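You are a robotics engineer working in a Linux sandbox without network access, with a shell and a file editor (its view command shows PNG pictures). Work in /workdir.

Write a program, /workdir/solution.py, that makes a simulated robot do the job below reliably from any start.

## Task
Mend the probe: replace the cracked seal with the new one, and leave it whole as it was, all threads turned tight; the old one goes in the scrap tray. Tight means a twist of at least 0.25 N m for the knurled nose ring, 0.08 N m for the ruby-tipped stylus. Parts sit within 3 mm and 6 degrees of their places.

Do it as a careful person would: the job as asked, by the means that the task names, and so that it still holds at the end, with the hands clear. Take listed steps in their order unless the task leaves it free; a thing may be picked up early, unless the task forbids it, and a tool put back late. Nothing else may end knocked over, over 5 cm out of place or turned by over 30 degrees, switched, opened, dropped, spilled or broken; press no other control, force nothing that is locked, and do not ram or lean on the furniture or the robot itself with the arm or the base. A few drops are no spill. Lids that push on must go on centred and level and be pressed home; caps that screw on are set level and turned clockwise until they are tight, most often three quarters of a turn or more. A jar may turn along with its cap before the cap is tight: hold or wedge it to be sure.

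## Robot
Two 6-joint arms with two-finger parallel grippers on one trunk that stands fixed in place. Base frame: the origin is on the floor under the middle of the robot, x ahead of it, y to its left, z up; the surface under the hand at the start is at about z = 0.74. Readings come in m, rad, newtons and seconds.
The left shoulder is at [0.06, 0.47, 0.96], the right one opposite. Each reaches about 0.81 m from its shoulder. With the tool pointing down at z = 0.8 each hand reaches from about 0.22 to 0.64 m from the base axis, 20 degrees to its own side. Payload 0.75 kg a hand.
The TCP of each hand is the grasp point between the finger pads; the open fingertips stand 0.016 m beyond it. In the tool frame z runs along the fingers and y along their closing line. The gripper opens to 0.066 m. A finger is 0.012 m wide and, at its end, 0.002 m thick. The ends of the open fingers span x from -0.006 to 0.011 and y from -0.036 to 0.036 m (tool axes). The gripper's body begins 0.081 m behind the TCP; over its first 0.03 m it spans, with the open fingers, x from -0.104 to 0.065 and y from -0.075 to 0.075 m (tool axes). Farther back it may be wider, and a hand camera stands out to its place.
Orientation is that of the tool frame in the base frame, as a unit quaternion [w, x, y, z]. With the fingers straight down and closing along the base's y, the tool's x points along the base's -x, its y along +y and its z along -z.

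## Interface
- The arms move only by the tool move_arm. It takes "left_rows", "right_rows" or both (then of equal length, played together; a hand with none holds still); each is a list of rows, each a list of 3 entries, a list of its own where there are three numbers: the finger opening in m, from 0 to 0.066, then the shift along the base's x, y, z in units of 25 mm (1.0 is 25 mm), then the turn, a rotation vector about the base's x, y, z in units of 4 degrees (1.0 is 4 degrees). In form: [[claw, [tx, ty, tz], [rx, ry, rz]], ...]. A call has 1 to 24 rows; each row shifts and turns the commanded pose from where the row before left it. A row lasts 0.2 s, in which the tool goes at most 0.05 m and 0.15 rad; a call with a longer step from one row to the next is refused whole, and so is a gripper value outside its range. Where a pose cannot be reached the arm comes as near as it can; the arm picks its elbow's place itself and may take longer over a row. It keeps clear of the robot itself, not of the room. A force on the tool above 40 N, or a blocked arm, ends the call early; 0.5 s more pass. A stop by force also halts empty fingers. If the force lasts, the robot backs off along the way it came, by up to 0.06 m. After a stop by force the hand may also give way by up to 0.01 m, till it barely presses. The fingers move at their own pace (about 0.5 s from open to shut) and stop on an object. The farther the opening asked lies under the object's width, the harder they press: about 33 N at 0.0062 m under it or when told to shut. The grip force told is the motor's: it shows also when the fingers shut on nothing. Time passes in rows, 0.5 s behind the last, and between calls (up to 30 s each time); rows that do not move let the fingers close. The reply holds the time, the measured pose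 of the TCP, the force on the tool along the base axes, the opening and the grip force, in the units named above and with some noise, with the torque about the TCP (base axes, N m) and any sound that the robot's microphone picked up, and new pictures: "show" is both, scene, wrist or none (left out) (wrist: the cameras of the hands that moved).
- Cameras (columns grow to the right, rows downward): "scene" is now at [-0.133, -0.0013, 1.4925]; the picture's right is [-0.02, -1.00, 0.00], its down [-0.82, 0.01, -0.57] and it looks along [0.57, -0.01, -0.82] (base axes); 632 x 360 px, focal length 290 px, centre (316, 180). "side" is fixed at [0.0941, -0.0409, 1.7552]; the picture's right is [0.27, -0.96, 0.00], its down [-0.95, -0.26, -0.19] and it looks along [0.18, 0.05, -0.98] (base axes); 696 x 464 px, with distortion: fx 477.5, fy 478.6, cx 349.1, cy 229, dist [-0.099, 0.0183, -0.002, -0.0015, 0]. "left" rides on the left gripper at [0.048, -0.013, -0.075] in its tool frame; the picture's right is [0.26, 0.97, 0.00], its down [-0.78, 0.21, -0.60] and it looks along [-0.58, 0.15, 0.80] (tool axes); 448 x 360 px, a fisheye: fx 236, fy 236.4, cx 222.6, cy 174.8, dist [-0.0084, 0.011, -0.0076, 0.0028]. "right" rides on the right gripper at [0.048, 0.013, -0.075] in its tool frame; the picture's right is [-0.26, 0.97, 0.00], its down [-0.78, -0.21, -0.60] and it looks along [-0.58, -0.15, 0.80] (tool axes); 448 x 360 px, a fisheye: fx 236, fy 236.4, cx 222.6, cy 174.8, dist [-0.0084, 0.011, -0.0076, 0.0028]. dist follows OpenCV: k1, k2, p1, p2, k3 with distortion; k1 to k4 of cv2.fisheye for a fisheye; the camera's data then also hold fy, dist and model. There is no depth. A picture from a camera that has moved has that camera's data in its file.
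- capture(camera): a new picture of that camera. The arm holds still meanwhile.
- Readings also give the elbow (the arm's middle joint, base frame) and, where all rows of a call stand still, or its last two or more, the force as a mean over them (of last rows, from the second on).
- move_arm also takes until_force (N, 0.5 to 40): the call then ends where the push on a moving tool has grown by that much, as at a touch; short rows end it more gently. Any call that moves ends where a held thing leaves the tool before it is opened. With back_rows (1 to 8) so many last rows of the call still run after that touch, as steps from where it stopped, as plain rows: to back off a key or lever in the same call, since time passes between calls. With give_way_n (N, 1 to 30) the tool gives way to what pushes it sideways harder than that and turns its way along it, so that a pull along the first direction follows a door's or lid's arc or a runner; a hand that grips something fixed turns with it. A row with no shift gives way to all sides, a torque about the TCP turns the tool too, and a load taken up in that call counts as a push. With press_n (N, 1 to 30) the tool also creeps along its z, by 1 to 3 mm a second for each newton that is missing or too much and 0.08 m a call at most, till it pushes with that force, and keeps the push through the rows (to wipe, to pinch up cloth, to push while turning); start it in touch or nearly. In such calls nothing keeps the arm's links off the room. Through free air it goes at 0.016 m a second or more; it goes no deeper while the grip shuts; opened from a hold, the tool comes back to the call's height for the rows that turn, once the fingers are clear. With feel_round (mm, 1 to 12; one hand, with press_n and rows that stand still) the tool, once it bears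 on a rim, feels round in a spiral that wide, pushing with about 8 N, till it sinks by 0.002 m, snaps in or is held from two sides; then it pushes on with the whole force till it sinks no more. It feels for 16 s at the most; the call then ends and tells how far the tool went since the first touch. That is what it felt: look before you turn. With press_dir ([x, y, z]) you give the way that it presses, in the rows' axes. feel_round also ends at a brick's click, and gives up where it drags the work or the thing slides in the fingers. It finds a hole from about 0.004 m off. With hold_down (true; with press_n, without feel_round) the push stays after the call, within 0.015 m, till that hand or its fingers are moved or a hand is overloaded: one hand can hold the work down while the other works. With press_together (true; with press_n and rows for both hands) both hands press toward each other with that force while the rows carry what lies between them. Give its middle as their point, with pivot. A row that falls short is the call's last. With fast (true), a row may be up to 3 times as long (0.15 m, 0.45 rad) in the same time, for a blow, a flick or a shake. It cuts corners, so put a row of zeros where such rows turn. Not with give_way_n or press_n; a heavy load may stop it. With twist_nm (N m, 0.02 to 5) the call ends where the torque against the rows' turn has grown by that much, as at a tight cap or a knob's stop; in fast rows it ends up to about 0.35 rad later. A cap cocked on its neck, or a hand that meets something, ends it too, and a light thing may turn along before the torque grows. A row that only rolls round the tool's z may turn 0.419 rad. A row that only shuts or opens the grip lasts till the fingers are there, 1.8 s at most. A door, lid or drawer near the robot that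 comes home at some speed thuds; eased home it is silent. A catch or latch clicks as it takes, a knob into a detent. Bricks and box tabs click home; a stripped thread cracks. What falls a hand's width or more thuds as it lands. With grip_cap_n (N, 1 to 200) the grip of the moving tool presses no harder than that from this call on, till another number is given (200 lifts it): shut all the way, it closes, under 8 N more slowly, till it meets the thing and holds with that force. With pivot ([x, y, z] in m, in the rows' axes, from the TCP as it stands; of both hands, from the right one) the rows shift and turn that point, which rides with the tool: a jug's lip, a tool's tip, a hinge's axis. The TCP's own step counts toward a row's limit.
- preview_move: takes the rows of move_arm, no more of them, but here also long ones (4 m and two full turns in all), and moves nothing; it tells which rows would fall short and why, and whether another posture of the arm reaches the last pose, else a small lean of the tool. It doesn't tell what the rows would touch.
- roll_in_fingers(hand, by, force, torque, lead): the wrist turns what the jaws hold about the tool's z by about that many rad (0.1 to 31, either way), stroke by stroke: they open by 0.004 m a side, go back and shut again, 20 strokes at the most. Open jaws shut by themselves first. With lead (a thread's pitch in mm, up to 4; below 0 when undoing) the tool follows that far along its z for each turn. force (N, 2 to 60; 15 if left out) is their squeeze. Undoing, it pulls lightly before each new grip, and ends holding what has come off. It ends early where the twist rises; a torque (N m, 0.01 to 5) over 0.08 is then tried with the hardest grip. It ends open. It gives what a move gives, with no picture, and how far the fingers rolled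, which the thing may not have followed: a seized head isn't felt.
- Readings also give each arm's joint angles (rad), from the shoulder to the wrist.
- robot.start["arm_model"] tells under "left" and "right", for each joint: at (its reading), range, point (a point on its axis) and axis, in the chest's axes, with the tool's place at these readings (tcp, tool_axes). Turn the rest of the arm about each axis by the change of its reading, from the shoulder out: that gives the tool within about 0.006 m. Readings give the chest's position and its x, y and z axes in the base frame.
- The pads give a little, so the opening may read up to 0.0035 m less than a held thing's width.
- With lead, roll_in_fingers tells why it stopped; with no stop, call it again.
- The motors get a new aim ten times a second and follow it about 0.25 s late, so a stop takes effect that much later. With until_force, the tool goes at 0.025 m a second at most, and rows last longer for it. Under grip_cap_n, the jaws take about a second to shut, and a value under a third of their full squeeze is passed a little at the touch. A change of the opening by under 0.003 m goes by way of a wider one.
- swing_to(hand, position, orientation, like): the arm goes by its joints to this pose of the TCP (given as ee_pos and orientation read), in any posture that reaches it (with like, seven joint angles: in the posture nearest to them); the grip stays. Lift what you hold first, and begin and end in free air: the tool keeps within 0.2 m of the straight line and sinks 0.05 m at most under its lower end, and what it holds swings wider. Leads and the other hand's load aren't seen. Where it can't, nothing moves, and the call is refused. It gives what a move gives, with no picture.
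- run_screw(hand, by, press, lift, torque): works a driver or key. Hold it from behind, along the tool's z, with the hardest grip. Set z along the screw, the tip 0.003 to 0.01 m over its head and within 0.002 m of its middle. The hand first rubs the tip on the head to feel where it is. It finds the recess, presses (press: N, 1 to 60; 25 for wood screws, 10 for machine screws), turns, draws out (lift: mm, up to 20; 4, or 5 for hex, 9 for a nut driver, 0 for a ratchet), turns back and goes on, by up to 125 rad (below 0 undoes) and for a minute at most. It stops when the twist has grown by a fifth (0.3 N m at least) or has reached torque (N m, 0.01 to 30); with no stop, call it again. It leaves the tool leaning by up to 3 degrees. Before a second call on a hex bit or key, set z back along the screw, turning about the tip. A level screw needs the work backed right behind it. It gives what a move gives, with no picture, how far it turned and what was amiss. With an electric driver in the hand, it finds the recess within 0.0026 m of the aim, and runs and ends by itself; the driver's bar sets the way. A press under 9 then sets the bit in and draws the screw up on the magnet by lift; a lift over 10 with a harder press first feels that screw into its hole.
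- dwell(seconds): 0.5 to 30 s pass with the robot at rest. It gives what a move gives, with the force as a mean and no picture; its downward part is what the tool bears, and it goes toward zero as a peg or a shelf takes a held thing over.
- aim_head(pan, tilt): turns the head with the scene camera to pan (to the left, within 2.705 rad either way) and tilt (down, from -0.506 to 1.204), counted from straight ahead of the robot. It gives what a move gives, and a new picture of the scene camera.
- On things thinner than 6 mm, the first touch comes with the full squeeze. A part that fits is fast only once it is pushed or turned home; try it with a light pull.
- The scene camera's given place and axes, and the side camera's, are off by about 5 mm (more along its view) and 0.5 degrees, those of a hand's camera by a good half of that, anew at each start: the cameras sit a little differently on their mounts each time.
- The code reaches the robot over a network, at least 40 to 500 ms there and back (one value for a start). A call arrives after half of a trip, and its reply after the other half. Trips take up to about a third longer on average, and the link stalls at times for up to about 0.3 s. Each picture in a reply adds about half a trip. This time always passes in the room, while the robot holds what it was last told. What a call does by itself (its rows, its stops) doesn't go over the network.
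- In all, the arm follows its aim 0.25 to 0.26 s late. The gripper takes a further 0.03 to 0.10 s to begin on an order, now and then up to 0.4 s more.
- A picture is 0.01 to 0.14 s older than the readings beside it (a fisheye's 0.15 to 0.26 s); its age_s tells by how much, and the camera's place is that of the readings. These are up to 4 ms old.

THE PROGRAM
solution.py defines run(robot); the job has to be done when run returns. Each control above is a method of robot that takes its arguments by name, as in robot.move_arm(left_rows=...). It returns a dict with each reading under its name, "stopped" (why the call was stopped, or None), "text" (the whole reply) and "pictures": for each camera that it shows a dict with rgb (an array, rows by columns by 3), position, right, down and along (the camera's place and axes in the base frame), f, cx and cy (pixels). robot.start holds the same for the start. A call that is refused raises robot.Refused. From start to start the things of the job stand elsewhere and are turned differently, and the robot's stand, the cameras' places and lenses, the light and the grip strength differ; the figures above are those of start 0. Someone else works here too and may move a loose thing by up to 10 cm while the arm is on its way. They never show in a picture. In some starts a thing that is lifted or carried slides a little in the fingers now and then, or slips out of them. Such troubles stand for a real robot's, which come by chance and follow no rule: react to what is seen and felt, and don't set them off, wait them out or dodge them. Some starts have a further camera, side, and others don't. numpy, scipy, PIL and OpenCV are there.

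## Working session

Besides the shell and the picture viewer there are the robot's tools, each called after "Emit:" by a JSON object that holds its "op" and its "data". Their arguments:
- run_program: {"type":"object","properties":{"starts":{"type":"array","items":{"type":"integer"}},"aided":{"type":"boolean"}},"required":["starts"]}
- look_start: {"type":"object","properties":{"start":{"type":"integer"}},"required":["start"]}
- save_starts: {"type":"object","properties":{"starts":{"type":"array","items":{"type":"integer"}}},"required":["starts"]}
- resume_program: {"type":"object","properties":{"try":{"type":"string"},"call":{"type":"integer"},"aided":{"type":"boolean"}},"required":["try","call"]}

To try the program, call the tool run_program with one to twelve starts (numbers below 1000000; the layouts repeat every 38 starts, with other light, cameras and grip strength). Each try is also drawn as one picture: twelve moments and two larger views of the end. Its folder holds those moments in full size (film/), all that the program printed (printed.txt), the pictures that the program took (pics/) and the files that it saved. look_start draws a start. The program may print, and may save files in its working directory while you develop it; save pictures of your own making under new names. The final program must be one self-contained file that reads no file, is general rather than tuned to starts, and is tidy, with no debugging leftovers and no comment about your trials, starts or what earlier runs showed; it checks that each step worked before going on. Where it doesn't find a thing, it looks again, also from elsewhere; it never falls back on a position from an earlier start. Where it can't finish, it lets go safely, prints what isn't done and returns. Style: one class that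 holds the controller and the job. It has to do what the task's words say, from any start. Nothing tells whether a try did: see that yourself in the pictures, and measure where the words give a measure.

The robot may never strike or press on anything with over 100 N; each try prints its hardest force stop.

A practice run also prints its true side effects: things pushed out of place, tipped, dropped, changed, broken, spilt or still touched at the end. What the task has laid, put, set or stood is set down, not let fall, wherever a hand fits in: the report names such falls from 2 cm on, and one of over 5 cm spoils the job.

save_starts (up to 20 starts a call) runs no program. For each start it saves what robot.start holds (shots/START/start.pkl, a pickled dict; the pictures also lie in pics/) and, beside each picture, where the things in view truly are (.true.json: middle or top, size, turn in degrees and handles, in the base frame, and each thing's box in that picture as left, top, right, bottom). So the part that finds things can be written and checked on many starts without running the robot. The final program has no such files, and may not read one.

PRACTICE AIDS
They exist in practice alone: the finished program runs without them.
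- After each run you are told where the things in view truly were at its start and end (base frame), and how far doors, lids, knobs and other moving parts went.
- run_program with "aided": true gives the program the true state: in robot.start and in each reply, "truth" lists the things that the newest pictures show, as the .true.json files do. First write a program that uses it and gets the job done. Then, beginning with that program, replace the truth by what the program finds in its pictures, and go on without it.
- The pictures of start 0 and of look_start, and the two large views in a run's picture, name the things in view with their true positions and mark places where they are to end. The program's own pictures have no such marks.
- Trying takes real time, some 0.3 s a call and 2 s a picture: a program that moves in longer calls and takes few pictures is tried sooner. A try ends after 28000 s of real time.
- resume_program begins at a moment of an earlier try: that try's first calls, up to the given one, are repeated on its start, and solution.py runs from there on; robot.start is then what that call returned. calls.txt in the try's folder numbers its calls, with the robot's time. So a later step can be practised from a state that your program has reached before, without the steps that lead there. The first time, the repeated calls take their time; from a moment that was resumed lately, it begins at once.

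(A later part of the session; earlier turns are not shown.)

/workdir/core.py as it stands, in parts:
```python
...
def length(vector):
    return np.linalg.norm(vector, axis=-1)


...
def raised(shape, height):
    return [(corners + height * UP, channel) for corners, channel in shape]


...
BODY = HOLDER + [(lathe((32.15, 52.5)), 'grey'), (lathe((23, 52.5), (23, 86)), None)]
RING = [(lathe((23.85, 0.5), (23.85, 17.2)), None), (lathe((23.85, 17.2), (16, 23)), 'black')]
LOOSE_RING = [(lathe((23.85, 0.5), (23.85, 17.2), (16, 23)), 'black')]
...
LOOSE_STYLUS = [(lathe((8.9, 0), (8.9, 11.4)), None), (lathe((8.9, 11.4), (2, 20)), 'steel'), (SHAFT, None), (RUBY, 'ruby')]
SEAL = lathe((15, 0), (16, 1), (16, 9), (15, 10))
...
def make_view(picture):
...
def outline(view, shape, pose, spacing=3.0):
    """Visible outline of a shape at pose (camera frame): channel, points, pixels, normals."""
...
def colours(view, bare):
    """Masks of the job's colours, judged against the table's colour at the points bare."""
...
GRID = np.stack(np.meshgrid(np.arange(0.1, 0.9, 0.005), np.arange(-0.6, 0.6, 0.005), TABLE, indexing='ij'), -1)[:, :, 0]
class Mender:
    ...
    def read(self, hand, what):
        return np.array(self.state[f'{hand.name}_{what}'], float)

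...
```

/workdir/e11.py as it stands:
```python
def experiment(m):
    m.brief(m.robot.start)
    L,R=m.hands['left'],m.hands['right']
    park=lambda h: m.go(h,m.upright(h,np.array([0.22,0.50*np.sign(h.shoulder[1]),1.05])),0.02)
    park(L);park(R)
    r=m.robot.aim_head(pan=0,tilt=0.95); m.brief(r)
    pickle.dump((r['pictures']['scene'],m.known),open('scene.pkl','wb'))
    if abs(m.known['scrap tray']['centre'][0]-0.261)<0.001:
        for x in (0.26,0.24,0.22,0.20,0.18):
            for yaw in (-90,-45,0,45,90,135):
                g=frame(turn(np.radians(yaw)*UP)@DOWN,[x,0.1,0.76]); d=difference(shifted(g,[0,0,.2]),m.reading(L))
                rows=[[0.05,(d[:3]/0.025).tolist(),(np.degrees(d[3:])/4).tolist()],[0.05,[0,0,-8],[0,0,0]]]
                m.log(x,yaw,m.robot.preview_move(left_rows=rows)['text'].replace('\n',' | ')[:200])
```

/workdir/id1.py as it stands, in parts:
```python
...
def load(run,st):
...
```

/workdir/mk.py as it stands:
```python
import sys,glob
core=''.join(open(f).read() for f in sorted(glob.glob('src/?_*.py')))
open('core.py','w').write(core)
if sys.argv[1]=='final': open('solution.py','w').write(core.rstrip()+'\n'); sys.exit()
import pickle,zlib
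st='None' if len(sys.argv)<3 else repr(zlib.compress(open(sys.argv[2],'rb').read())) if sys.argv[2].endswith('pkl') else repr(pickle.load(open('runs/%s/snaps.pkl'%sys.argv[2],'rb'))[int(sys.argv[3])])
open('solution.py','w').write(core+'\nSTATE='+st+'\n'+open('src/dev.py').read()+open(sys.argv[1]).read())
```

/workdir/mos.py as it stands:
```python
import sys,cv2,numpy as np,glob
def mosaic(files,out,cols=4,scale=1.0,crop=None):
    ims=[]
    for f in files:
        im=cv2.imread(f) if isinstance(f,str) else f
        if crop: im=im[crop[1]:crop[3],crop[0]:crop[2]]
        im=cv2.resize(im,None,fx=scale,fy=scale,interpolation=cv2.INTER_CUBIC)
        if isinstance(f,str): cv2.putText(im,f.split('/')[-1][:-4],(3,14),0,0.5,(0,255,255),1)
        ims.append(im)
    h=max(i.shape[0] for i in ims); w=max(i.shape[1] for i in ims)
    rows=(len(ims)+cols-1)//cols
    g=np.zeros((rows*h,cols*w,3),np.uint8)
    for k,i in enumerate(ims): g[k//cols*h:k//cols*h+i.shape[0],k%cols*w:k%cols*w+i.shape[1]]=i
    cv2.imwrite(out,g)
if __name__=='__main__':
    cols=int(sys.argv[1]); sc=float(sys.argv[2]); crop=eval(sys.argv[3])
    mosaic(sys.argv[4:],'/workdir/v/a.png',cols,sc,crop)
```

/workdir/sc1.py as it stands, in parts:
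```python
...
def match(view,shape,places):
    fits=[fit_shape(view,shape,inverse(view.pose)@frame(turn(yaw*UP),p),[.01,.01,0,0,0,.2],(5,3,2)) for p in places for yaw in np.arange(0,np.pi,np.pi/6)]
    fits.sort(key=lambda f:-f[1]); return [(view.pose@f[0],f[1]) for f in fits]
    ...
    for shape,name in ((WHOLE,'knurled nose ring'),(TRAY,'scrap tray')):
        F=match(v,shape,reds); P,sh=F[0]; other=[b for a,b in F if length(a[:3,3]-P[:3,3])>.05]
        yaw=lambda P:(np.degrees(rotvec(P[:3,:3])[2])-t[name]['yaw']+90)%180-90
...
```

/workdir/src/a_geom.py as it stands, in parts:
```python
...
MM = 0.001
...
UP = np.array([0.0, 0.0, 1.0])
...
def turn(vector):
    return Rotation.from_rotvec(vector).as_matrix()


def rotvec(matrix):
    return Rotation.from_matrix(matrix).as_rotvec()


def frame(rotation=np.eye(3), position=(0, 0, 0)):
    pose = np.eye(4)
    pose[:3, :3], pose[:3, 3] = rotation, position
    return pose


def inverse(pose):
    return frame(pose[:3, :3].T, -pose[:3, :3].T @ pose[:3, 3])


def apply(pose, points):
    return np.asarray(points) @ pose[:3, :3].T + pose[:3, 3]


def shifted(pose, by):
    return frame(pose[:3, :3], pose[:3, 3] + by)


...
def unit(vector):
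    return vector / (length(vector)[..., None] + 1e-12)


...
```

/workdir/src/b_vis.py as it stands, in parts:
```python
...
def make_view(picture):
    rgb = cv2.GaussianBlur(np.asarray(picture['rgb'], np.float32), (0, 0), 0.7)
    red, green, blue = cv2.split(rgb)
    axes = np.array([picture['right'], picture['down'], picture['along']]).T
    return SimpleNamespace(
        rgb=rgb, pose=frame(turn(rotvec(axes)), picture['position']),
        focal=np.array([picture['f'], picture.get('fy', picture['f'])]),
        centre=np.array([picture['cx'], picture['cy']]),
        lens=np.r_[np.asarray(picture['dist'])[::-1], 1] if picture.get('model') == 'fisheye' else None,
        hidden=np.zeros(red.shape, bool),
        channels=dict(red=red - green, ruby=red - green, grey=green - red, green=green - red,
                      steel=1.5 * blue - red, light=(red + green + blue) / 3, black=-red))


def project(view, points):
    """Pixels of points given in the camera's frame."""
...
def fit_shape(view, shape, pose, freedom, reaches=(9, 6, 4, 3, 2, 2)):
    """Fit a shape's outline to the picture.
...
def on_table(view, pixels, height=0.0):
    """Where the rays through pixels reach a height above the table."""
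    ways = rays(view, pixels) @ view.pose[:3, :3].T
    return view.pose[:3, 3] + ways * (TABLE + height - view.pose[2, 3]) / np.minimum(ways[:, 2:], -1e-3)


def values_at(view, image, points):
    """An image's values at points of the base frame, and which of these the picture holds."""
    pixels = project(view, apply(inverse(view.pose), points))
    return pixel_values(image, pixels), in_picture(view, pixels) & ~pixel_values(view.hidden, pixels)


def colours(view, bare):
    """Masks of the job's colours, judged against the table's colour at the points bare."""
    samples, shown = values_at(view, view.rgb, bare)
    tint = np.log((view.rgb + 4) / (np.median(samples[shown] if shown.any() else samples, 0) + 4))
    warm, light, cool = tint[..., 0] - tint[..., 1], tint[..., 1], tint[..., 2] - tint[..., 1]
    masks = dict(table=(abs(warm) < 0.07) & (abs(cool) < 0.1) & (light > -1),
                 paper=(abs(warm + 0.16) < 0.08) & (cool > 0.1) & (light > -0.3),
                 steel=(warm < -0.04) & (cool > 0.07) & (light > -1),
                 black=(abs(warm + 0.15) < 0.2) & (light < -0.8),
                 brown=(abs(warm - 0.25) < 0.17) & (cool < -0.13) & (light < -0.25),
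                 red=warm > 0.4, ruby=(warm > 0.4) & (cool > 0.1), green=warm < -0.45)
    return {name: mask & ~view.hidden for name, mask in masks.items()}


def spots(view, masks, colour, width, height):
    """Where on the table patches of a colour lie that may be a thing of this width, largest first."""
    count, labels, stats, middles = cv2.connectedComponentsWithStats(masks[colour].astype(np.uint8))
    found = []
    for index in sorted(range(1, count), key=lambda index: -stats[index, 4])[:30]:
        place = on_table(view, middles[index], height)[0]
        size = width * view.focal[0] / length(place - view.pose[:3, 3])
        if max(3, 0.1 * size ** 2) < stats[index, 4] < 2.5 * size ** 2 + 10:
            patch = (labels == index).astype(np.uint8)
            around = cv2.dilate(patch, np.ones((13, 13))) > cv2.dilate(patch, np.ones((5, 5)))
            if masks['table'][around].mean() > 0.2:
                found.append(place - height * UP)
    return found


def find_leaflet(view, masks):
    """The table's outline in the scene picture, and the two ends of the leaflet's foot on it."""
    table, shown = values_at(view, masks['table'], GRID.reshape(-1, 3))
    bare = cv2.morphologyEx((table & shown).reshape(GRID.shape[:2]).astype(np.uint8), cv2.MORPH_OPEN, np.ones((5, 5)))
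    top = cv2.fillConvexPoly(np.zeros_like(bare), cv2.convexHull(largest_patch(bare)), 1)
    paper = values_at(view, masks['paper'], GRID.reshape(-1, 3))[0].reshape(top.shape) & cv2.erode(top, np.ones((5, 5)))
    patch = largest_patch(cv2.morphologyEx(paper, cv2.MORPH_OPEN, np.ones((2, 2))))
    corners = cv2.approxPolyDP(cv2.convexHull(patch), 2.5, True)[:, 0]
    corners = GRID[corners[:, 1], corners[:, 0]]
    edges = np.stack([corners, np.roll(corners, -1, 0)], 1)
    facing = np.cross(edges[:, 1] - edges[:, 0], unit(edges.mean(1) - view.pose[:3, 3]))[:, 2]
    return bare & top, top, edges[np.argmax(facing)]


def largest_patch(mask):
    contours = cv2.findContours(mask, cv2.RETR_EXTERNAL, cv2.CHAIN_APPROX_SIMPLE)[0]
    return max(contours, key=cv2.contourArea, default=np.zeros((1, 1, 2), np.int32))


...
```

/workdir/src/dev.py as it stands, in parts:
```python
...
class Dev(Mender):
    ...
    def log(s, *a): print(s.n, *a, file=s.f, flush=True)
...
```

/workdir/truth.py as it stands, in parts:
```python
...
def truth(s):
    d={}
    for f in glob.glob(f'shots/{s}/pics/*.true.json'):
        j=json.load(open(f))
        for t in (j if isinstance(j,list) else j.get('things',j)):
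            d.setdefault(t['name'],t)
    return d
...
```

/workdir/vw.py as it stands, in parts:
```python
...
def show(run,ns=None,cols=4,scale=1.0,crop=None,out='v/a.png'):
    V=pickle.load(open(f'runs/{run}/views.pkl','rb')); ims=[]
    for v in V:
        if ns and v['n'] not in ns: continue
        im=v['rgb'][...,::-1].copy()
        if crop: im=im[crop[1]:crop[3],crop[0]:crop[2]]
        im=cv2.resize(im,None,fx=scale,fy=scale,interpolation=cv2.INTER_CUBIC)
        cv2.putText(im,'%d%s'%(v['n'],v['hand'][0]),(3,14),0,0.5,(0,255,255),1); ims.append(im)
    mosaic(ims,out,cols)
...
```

View /workdir/v/a.png

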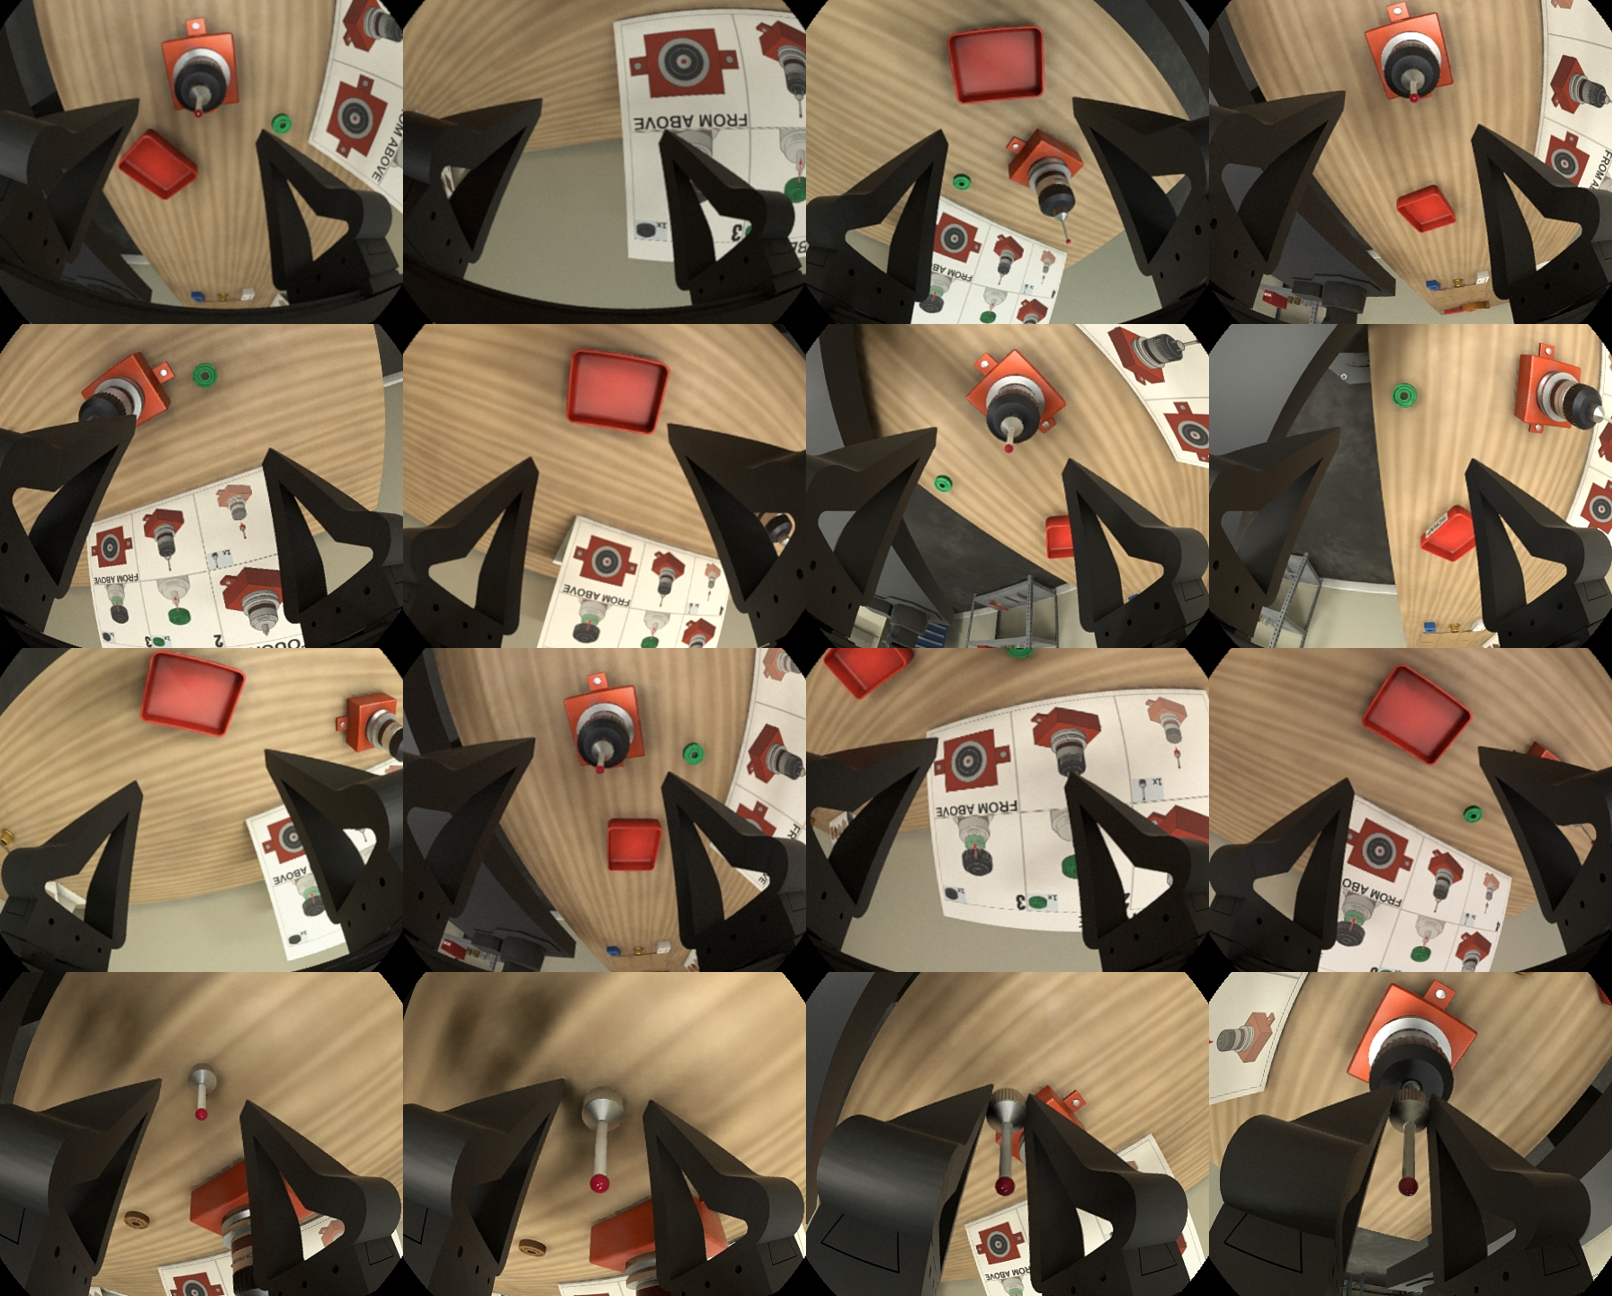

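```bash
cd /workdir; python3 - <<'E'
s=open('src/b_vis.py').read()
s=s.replace("edges[np.argmax(facing)]","edges[np.argmin(facing)]")
s=s.replace('''def find_leaflet(''','''def match_red(view, masks, shape):
    """The pose on the table at which a shape's red faces best cover a red patch, and the overlap."""
    def drawn(pose):
        image = np.zeros(view.hidden.shape, np.uint8)
        for corners, channel in shape:
            pixels = project(view, apply(inverse(view.pose) @ pose, corners))
            cv2.fillConvexPoly(image, cv2.convexHull(np.int32(pixels * 16)), int(channel == 'red'), shift=4)
        return image > 0

    def middle(mask):
        return on_table(view, np.argwhere(mask).mean(0)[::-1], 25 * MM)[0]

    labels = cv2.connectedComponents(cv2.dilate(masks['red'].astype(np.uint8), np.ones((3, 3))))[1]
    best = None, 0.0
    for place in spots(view, masks, 'red', 0.1, 25 * MM):
        patch = masks['red'] & np.isin(labels, labels[drawn(frame(position=place))])
        for yaw in np.radians(np.arange(0, 180, 5)):
            pose = frame(turn(yaw * UP), place)
            pose = shifted(pose, middle(patch) - middle(drawn(pose)))
            mask = drawn(pose)
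            best = max(best, (pose, (mask & patch).sum() / (mask | patch).sum()), key=lambda match: match[1])
    return best


def find_leaflet(''')
s=s.replace("if masks['table'][around].mean() > 0.2:","if masks['table'][around].mean() > 0.2 and place[0] < 0.8 and abs(place[1]) < 0.6:")
open('src/b_vis.py','w').write(s)
s=open('sc1.py').read()
a=s.index("        F=match(");b=s.index("    G=spots")
s=s[:a]+'''        t={**truth(s%38),**t}
        P,sh=match_red(v,M,shape); yaw=lambda P:(np.degrees(rotvec(P[:3,:3])[2])-t[name]['yaw']+90)%180-90
        Q,s2,_=fit_shape(v,shape,inverse(v.pose)@P,[.01,.01,0,0,0,.2],(2,2,2)); Q=v.pose@Q
        M2=dict(M); px=project(v,apply(inverse(v.pose),P[:3,3]))[0]; M2['red']=cv2.circle(M['red'].astype(np.uint8),tuple(px.astype(int).tolist()),33,0,-1)>0
        out+=' %s %.1f s%.2f/%.2f %s %.1f|'%(np.rint((P[:2,3]-t[name]['centre'][:2])*1e3),yaw(P),sh,match_red(v,M2,shape)[1],np.rint((Q[:2,3]-t[name]['centre'][:2])*1e3),yaw(Q))
'''+s[b:]
open('sc1.py','w').write(s)
E
python3 mk.py e11.py; python3 sc1.py | sed 's/\.\([] ,]\)/\1/g; s/  */ /g; s/\.0\b//g'
```

```text
40 2 [-9 6] 0 s0.63/0.53 [-5 6] 2.8| [-2 6] 4 s0.87/0.40 [-1 6] 1.3| [[-5, 7]] 0.3s
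42 2 [-15 -3] 0 s0.71/0.54 [-14 -1] 1.2| [-10 4] -3 s0.84/0.41 [-12 4] 0.4| [[-16, -4]] [ 201 -98 -204 -104] 0.3s
44 2 [4 1] 0 s0.67/0.60 [5 2] -2.1| [7 5] -4 s0.82/0.43 [2 4] 0.6| [[4, 5]] [ 206 -80 -202 -76] 0.3s
47 2 [-0 -6] 5 s0.66/0.60 [ 4 -5] 0.4| [ 8 -8] 1 s0.85/0.40 [ 5 -7] -0.3| [[4, -6]] 0.3s
51 2 [-0 -0] 0 s0.71/0.57 [2 2] -1| [2 4] 0 s0.87/0.43 [2 3] 0.1| [[1, 9]] [ 208 -79 -213 -82] 0.3s
52 2 [3 6] -85 s0.64/0.60 [-5 6] -87.7| [2 6] 3 s0.82/0.40 [-0 8] 0.3| [[-7, 4]] [ 196 -88 -219 -88] 0.3s
53 2 [-3 2] 5 s0.64/0.54 [1 3] 0.9| [2 2] 0 s0.88/0.41 [1 1] 0.5| [[0, 3]] 0.3s
55 2 [-0 8] -85 s0.63/0.55 [1 7] -89.8| [-0 5] 2 s0.85/0.39 [1 5] 0.4| [[-3, 5]] [ 205 -78 -214 -76] 0.3s
59 2 [-7 2] 0 s0.61/0.56 [-4 2] 0.4| [2 4] 4 s0.82/0.38 [-1 4] 0.1| [[-4, 3]] 0.3s
66 2 [-7 4] 0 s0.62/0.60 [-4 5] -0.2| [-5 4] 3 s0.83/0.39 [-8 8] 0.6| [[-5, 4]] 0.3s
67 2 [-12 0] 0 s0.64/0.57 [-10 1] -3.3| [-11 3] -5 s0.87/0.39 [-10 3] -1| [[-12, 0]] [ 197 -87 -218 -83] 0.3s
68 2 [ 1 11] -5 s0.72/0.55 [ 4 12] -2.1| [ 1 10] 1 s0.89/0.44 [ 3 11] -0.8| [[-1, 11]] [ 199 -74 -226 -64] 0.3s
76 2 [13 1] 85 s0.61/0.57 [7 3] 88.2| [16 2] 6 s0.82/0.38 [12 2] 0.7| [[6, 3]] [ 201 -67 -215 -81] 0.3s
77 2 [3 3] 0 s0.71/0.57 [5 4] 0.3| [8 2] 1 s0.88/0.42 [8 1] -0.7| [[2, 5]] [ 198 -80 -227 -78] 0.3s
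78 2 [ 3 -4] -5 s0.60/0.43 [ 6 -2] 0.5| [ 6 -4] -1 s0.88/0.30 [ 7 -4] 0.7| [[7, -5]] 0.3s
79 2 [9 8] -90 s0.67/0.56 [8 9] 88.8| [6 2] 1 s0.86/0.41 [6 3] -0.4| [[4, 10]] 0.3s
80 2 [-0 3] 0 s0.70/0.55 [2 3] 0.8| [4 7] 2 s0.87/0.42 [4 7] -0.1| [[1, 2]] [ 200 -78 -215 -79] 0.3s
81 2 [-1 7] 0 s0.64/0.60 [1 9] 1| [8 5] 3 s0.83/0.40 [4 6] 1.1| [[-2, 6]] [ 197 -72 -223 -84] 0.3s
82 2 [-5 1] 0 s0.65/0.61 [-3 4] -2.1| [-5 4] -4 s0.81/0.41 [-10 4] -1.2| [[-6, 6]] [ 206 -87 -212 -72] 0.3s
83 2 [ -60 -270] -65 s0.58/0.57 [ -61 -273] -67.2| [11 3] 2 s0.85/0.34 [8 5] 0| [[8, 6]] [ 202 -66 -223 -77] 0.3s
84 2 [ 3 -4] -90 s0.66/0.53 [-4 -3] -87| [-0 -3] 5 s0.90/0.41 [ 1 -3] 0.3| [[-4, -5]] [ 205 -89 -213 -81] 0.3s
85 2 [29 6] -90 s0.68/0.60 [26 7] 85.8| [26 2] 1 s0.85/0.42 [24 2] -1.8| [[29, 7]] 0.3s
86 2 [9 7] 80 s0.59/0.54 [5 9] 88.1| [6 8] 0 s0.84/0.36 [4 9] -0.2| [[6, 10]] 0.3s
87 2 [-1 0] -5 s0.63/0.58 [2 1] -0.1| [1 0] 5 s0.84/0.39 [1 1] 0.6| [[-0, 0]] [205 -81 -30 -90] 0.3s
```

```bash
cd /workdir; cat > sc2.py <<'E'
import pickle,glob,cv2,numpy as np,time
from mos import mosaic
from core import *
WHOLE=BODY+raised(RING,86*MM)
ims=[]
for s in (52,83,85,86,82):
    f=glob.glob(f'runs/0*start{s}/scene.pkl')[0]
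    p,t=pickle.load(open(f,'rb')); v=make_view(p)
    M=colours(v,GRID[32:80,100:180].reshape(-1,3))
    c=project(v,apply(inverse(v.pose),np.array(t['knurled nose ring']['centre'])-[0,0,.05]))[0].astype(int)
    cr=lambda im:cv2.resize(im[c[1]-32:c[1]+32,c[0]-32:c[0]+32],None,fx=4,fy=4,interpolation=cv2.INTER_NEAREST)
    m=np.zeros_like(p['rgb']); 
    for k,col in dict(table=(90,140,170),steel=(200,200,200),black=(255,0,0),red=(0,0,255),green=(0,255,0)).items(): m[M[k]]=col
    ims.append(np.vstack([cr(p['rgb'][...,::-1]),cr(m)]))
mosaic(ims,'v/a.png',5)
E
python3 sc2.py
```

```text
(no output)
```

View /workdir/v/a.png

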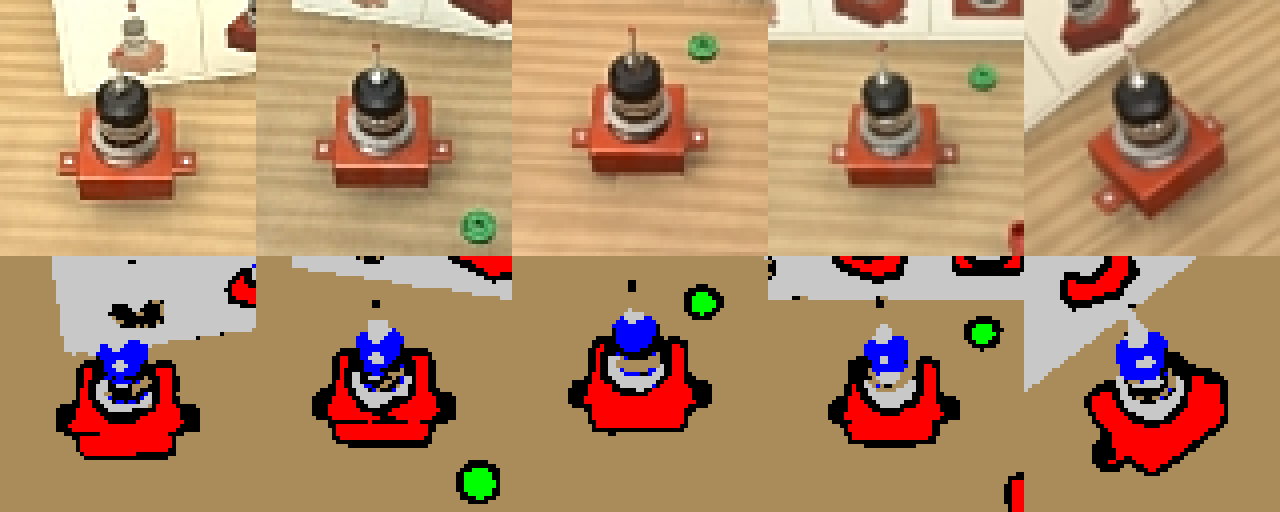

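```bash
cd /workdir; python3 - <<'E'
s=open('src/b_vis.py').read()
s=s.replace("red=warm > 0.4,","red=warm > 0.17,")
a=s.index("    corners = cv2.approxPolyDP");b=s.index("def largest_patch")
s=s[:a]+'''    columns, rows = cv2.convexHull(patch)[:, 0].T
    corners = GRID[rows, columns]
    chords = [(a, b) for a in corners for b in corners if np.cross(unit(b - a), corners - a)[:, 2].max() < 12 * MM]
    return bare & top, top, min(chords, key=lambda ends: np.cross(ends[1] - ends[0], unit(ends[0] - view.pose[:3, 3]))[2])


'''+s[b:]
open('src/b_vis.py','w').write(s)
E
python3 mk.py e11.py; python3 sc1.py | sed 's/\.\([] ,]\)/\1/g; s/  */ /g; s/\.0\b//g'
```

```text
40 2 [-5 6] 0 s0.87/0.52 [-4 7] 1.3| [-1 7] -1 s0.94/0.53 [-1 6] 1.1| [[-5, 7]] 0.3s
42 2 [-10 -2] 0 s0.83/0.54 [-12 -2] 0.2| [-10 4] 2 s0.92/0.51 [-12 4] 0.7| [[-16, -4]] [ 201 -98 -209 -99] 0.3s
44 2 [5 3] 0 s0.86/0.60 [5 3] -1.3| [7 4] 1 s0.88/0.55 [2 4] 0.8| [[4, 5]] [ 206 -80 -202 -76] 0.3s
47 2 [ 5 -5] 0 s0.87/0.59 [ 4 -5] 0.4| [ 8 -8] 1 s0.88/0.52 [ 5 -7] -0.3| [[4, -6]] 0.3s
51 2 [2 2] 0 s0.89/0.56 [2 2] -0.7| [2 4] 0 s0.94/0.53 [2 3] 0.2| [[1, 9]] [ 208 -79 -213 -82] 0.3s
52 2 [-2 6] 0 s0.87/0.59 [-2 6] 0.5| [2 5] 3 s0.89/0.53 [-0 8] 0.3| [[-7, 4]] [ 201 -84 -219 -88] 0.3s
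53 2 [1 3] 0 s0.87/0.54 [1 3] 0.8| [2 1] 0 s0.92/0.52 [1 1] 0.5| [[0, 3]] 0.3s
55 2 [-1 6] 0 s0.84/0.53 [-2 6] -0.9| [0 5] 2 s0.94/0.53 [1 5] 0.4| [[-3, 5]] [ 212 -71 -214 -76] 0.3s
59 2 [-2 1] 0 s0.86/0.56 [-2 2] 0.3| [2 4] -1 s0.91/0.51 [-1 4] -0.1| [[-4, 3]] 0.3s
66 2 [-2 5] 0 s0.83/0.60 [-4 5] -0.1| [-4 4] 3 s0.89/0.51 [-8 8] 0.6| [[-5, 4]] 0.3s
67 2 [-9 2] 0 s0.86/0.54 [-9 2] -1.2| [-10 3] 0 s0.96/0.51 [-10 3] -0.9| [[-12, 0]] [ 197 -87 -218 -83] 0.3s
68 2 [ 5 12] 0 s0.89/0.54 [ 4 12] -1.8| [ 1 10] 1 s0.95/0.53 [ 3 11] -0.8| [[-1, 11]] [ 199 -74 -226 -64] 0.3s
76 2 [10 2] 0 s0.86/0.58 [9 4] 1| [15 1] 1 s0.89/0.54 [12 2] 0.5| [[6, 3]] [ 201 -67 -220 -76] 0.3s
77 2 [6 5] -5 s0.83/0.55 [5 4] 0| [8 1] 1 s0.94/0.54 [8 1] -0.6| [[2, 5]] [ 198 -80 -227 -78] 0.3s
78 2 [ 9 -3] 0 s0.83/0.46 [ 6 -2] 0.9| [ 5 -4] -1 s0.95/0.46 [ 7 -4] 0.7| [[7, -5]] 0.3s
79 2 [8 8] 0 s0.86/0.56 [7 9] 1.1| [6 1] 1 s0.93/0.55 [6 3] -0.5| [[4, 10]] 0.3s
80 2 [5 2] 0 s0.86/0.54 [3 3] 0.6| [4 6] 2 s0.93/0.52 [4 7] -0.2| [[1, 2]] [ 200 -78 -220 -75] 0.3s
81 2 [1 7] 0 s0.86/0.59 [1 9] 1| [7 5] 3 s0.89/0.54 [4 6] 1.1| [[-2, 6]] [ 197 -72 -223 -84] 0.3s
82 2 [-4 4] 0 s0.86/0.60 [-3 4] -1.7| [-5 4] 1 s0.87/0.54 [-10 4] -0.9| [[-6, 6]] [ 206 -87 -212 -72] 0.3s
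83 2 [12 6] 0 s0.87/0.58 [11 8] 0.4| [11 3] 2 s0.91/0.52 [8 5] 0| [[8, 6]] [ 198 -71 -229 -73] 0.3s
84 2 [-0 -4] 0 s0.79/0.52 [-3 -4] 0.6| [ 0 -3] 0 s0.96/0.54 [ 1 -3] 0.2| [[-4, -5]] [ 205 -89 -213 -81] 0.3s
85 2 [28 7] 0 s0.85/0.60 [26 8] -0.2| [25 1] -4 s0.91/0.55 [24 2] -2.1| [[29, 7]] 0.3s
86 2 [5 9] 0 s0.83/0.54 [ 7 10] 1.3| [6 9] 0 s0.93/0.52 [4 9] -0.2| [[6, 10]] 0.3s
87 2 [4 1] 0 s0.85/0.57 [2 1] 0| [ 1 -0] 0 s0.92/0.51 [1 1] 0.4| [[-0, 0]] [ 205 -81 -208 -79] 0.3s
```

```bash
cd /workdir; cat > ld.py <<'E'
import pickle,numpy as np,cv2
from core import *
from mos import mosaic
np.set_printoptions(precision=1,suppress=True,linewidth=200)
def view(d):
    R=d['pose']
    p=dict(rgb=d['rgb'],right=R[:3,0],down=R[:3,1],along=R[:3,2],position=R[:3,3],f=d['focal'][0],fy=d['focal'][1],cx=d['centre'][0],cy=d['centre'][1])
    if d['lens'] is not None: p.update(dist=d['lens'][:-1][::-1],model='fisheye')
    v=make_view(p); v.hidden=np.unpackbits(d['hidden'])[:v.hidden.size].reshape(v.hidden.shape)>0
    return v
def load(run): return pickle.load(open(f'runs/{run}/views.pkl','rb'))
def draw(d,v,shape,pose,half=60,out=240,txt=''):
    ps=outline(v,shape,pose); c=project(v,apply(pose,np.vstack([s[0] for s in shape]))); c=((c.min(0)+c.max(0))/2)
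    k=out/2/half; A=np.array([[k,0,out/2-k*c[0]],[0,k,out/2-k*c[1]]])
    im=cv2.warpAffine(d['rgb'][...,::-1].copy(),A,(out,out),flags=cv2.INTER_CUBIC)
    for _,_,px,_ in ps:
        for q in px@A[:,:2].T+A[:,2]: cv2.circle(im,(int(q[0]*16),int(q[1]*16)),12,(255,255,0),-1,shift=4)
    cv2.putText(im,'%d %s'%(d['n'],txt),(2,12),0,0.42,(0,255,255)); return im
E
cat > pt1.py <<'E'
from ld import *
PARTS={'new seal':([(SEAL,'green')],'green',.032,.007,.005),'cracked seal':([(SEAL,'black')],'brown',.032,.007,.005),'knurled nose ring':(LOOSE_RING,'black',.048,.015,.0115),'ruby-tipped stylus':(LOOSE_STYLUS,'ruby',.0055,.048,.025)}
bare=GRID[32:80,100:180].reshape(-1,3); ims=[]
for name,(shape,col,w,hh,zc) in PARTS.items():
  rows=[]
  for run in ('014_start0','015_start0','018_start0'):
    for d in load(run):
        t=d['truth'].get(name)
        if not t or t['centre'][2]>.78 or d['gap']<.035 or d['gap']<w+.004: continue
        c=np.array(t['centre'])-[0,0,zc]; dist=length((c-d['tool'][:3,3])[:2])
        if dist>.16: continue
        v=view(d); M=colours(v,bare); S=spots(v,M,col,w,hh)
        F=[fit_shape(v,shape,inverse(v.pose)@frame(position=s),[.01,.01,.005,.005,.005,0],(6,4,3,2,2)) for s in S]
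        if not F: rows.append('%d:none'%d['n']); continue
        P,sh,n=max(F,key=lambda f:f[1])
        rows.append('%d:z%d,d%d %s %.2f/%d(%d)'%(d['n'],(d['tool'][2,3]-.74)*1e3,dist*1e3,((v.pose@P)[:3,3]-c)*1e3,sh,n,len(F)) if dist<.02 else '%d:%.2f e%.0f'%(d['n'],sh,length((v.pose@P)[:3,3]-c)*1e3))
        if dist<.02 and d['n'] not in (243,287,351,361,349,354,347): ims.append(draw(d,v,shape,P,80 if 'seal' not in name else 50,200))
  print(name,' | '.join(rows))
mosaic(ims,'v/a.png',8)
E
python3 pt1.py
```

```text
Traceback (most recent call last):
  File "/workdir/pt1.py", line 8, in <module>
    t=d['truth'].get(name)
      ~^^^^^^^^^
KeyError: 'truth'
```

```bash
cd /workdir; python3 - <<'E'
s=open('ld.py').read()
s=s.replace("def load(run): return pickle.load(open(f'runs/{run}/views.pkl','rb'))","""def load(run):
    V=pickle.load(open(f'runs/{run}/views.pkl','rb'))
    if V and 'truth' not in V[0]:
        rec=pickle.load(open(f'runs/{run}/rec.pkl','rb'))
        for d in V: d['truth']={t['name']:t for r in rec if r[0]<=d['n'] for t in r[3].get('truth') or []}
    return V""")
open('ld.py','w').write(s)
E
python3 pt1.py
```

```text
Traceback (most recent call last):
  File "/workdir/pt1.py", line 7, in <module>
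    for d in load(run):
             ~~~~^^^^^
  File "/workdir/ld.py", line 14, in load
    rec=pickle.load(open(f'runs/{run}/rec.pkl','rb'))
                    ~~~~^^^^^^^^^^^^^^^^^^^^^^^^^^^^
FileNotFoundError: [Errno 2] No such file or directory: 'runs/014_start0/rec.pkl'
```

```bash
cd /workdir; python3 - <<'E'
s=open('ld.py').read()
a=s.index("        rec=pickle");b=s.index("    return V")
s=s[:a]+'''        import re
        names={'new':'new seal','cra':'cracked seal','knu':'knurled nose ring','rub':'ruby-tipped stylus'}
        ev=[(int(l.split()[0]),names[k],np.array(x.split(),float)/1e3+[.41,.05,.74]) for l in open(f'runs/{run}/log.txt') for k,x in re.findall(r'<(new|cra|knu|rub)\\[([^]]*)\\]',l)]
        for d in V: d['truth']={k:dict(centre=x) for n,k,x in ev if n<=d['n']}
'''+s[b:]
open('ld.py','w').write(s)
E
python3 pt1.py | sed 's/  */ /g'
```

```text
new seal 232:z55,d13 [13.9 0.9 -7. ] 1.00/59(1) | 234:0.96 e3 | 238:z174,d4 [-4.2 -2. -2.7] 1.00/33(1) | 241:z52,d2 [ 2.5 0.7 -1.1] 1.00/61(1) | 243:z52,d2 [ 1.3 -0.5 -0.8] 1.00/62(1) | 245:none
cracked seal 215:z19,d1 [ 0.1 -0.1 1.2] 0.62/80(1) | 217:z54,d3 [ 1. -1.2 -0.4] 0.58/62(1) | 219:z167,d3 [ 0.1 -1.8 -0.7] 0.54/35(1) | 221:0.82 e5 | 223:0.40 e11 | 274:0.42 e6 | 277:1.00 e5 | 279:1.00 e1 | 282:1.00 e6 | 285:1.00 e2 | 287:0.97 e1 | 294:0.40 e4 | 296:0.42 e3 | 298:0.21 e3 | 301:0.13 e9 | 317:none
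knurled nose ring 
ruby-tipped stylus 
```

```bash
cd /workdir; python3 - <<'E'
s=open('src/b_vis.py').read()
s=s.replace("steel=1.5 * blue - red,","steel=1.5 * blue - red, brown=red - 2 * blue,")
s=s.replace('''def colours(view, bare):
    """Masks of the job's colours, judged against the table's colour at the points bare."""
    samples, shown = values_at(view, view.rgb, bare)
    tint = np.log((view.rgb + 4) / (np.median(samples[shown] if shown.any() else samples, 0) + 4))
''','''def table_colour(view, points):
    samples, shown = values_at(view, view.rgb, points.reshape(-1, 3))
    return np.median(samples[shown] if shown.any() else samples, 0)


def colours(view, table):
    """Masks of the job's colours, judged against the table's colour in that camera."""
    tint = np.log((view.rgb + 4) / (table + 4))
''')
open('src/b_vis.py','w').write(s)
s=open('pt1.py').read()
s=s.replace("(SEAL,'black')","(SEAL,'brown')").replace("M=colours(v,bare)","M=colours(v,W)").replace("ims=[]","ims=[]; W=table_colour(view(load('014_start0')[8]),bare); print(W)")
s=s.replace("t=d['truth'].get(name)","t=d['truth'].get(name,dict(centre=[.29,.099,.765] if 'sty' in name else [.30,0,.7515]) if 'seal' not in name else None)")
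open('pt1.py','w').write(s)
E
python3 mk.py e11.py; python3 pt1.py | sed 's/  */ /g'
```

```text
[172.6 143.7 104.4]
new seal 232:z55,d13 [13.9 0.9 -7. ] 1.00/59(1) | 234:0.96 e3 | 238:z174,d4 [-4.2 -2. -2.7] 1.00/33(1) | 241:z52,d2 [ 2.5 0.7 -1.1] 1.00/61(1) | 243:z52,d2 [ 1.3 -0.5 -0.8] 1.00/62(1) | 245:z19,d1 [ 1.3 0.1 -3.6] 0.99/78(1)
cracked seal 215:z19,d1 [-0.1 -0.1 1.6] 0.93/80(1) | 217:z54,d3 [-0.6 0.4 5.4] 1.00/65(1) | 219:z167,d3 [-0.7 -0.5 7.2] 1.00/37(1) | 221:1.00 e4 | 223:0.06 e15 | 274:0.13 e11 | 277:1.00 e5 | 279:1.00 e2 | 282:1.00 e6 | 285:1.00 e2 | 287:1.00 e1 | 294:1.00 e2 | 296:1.00 e2 | 298:0.37 e12 | 301:none | 317:none
knurled nose ring 282:z167,d7 [-5.2 -0.5 -1.9] 1.00/52(2) | 285:z54,d2 [-1.8 2.4 1.5] 0.93/98(4) | 287:z53,d3 [-1.9 2.9 1.1] 0.96/99(2) | 294:z18,d3 [-2.1 3.3 0.8] 0.56/131(2)
ruby-tipped stylus 197:none | 221:none | 223:none | 225:none | 227:0.62 e5 | 230:0.67 e3 | 232:0.62 e6 | 234:0.63 e2 | 238:0.56 e5 | 241:0.75 e3 | 243:0.83 e1 | 245:0.85 e3 | 274:none | 277:none | 279:0.38 e2 | 282:0.54 e4 | 285:none | 287:none | 294:none | 296:none | 298:none | 301:0.38 e231 | 317:0.26 e214 | 320:none | 327:none | 338:none | 342:none | 344:0.62 e3 | 347:z170,d0 [-5. -0.9 -3.1] 0.71/24(1) | 349:z54,d2 [ 0.7 -1.2 -1.7] 0.79/43(1) | 351:z53,d2 [ 0.6 -0.9 -1. ] 0.77/43(1) | 354:z18,d0 [ 0.3 -0.7 -0. ] 0.69/58(1) | 350:none | 354:0.55 e6 | 357:z172,d0 [-4.9 0.1 -2.4] 0.67/24(1) | 359:z54,d2 [ 0.2 -0.6 -6.1] 0.68/41(1) | 361:z53,d3 [ 0.4 -0.9 -1.1] 0.76/42(1) | 368:z17,d0 [ 0.2 -0.4 0.3] 0.51/59(1)
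```

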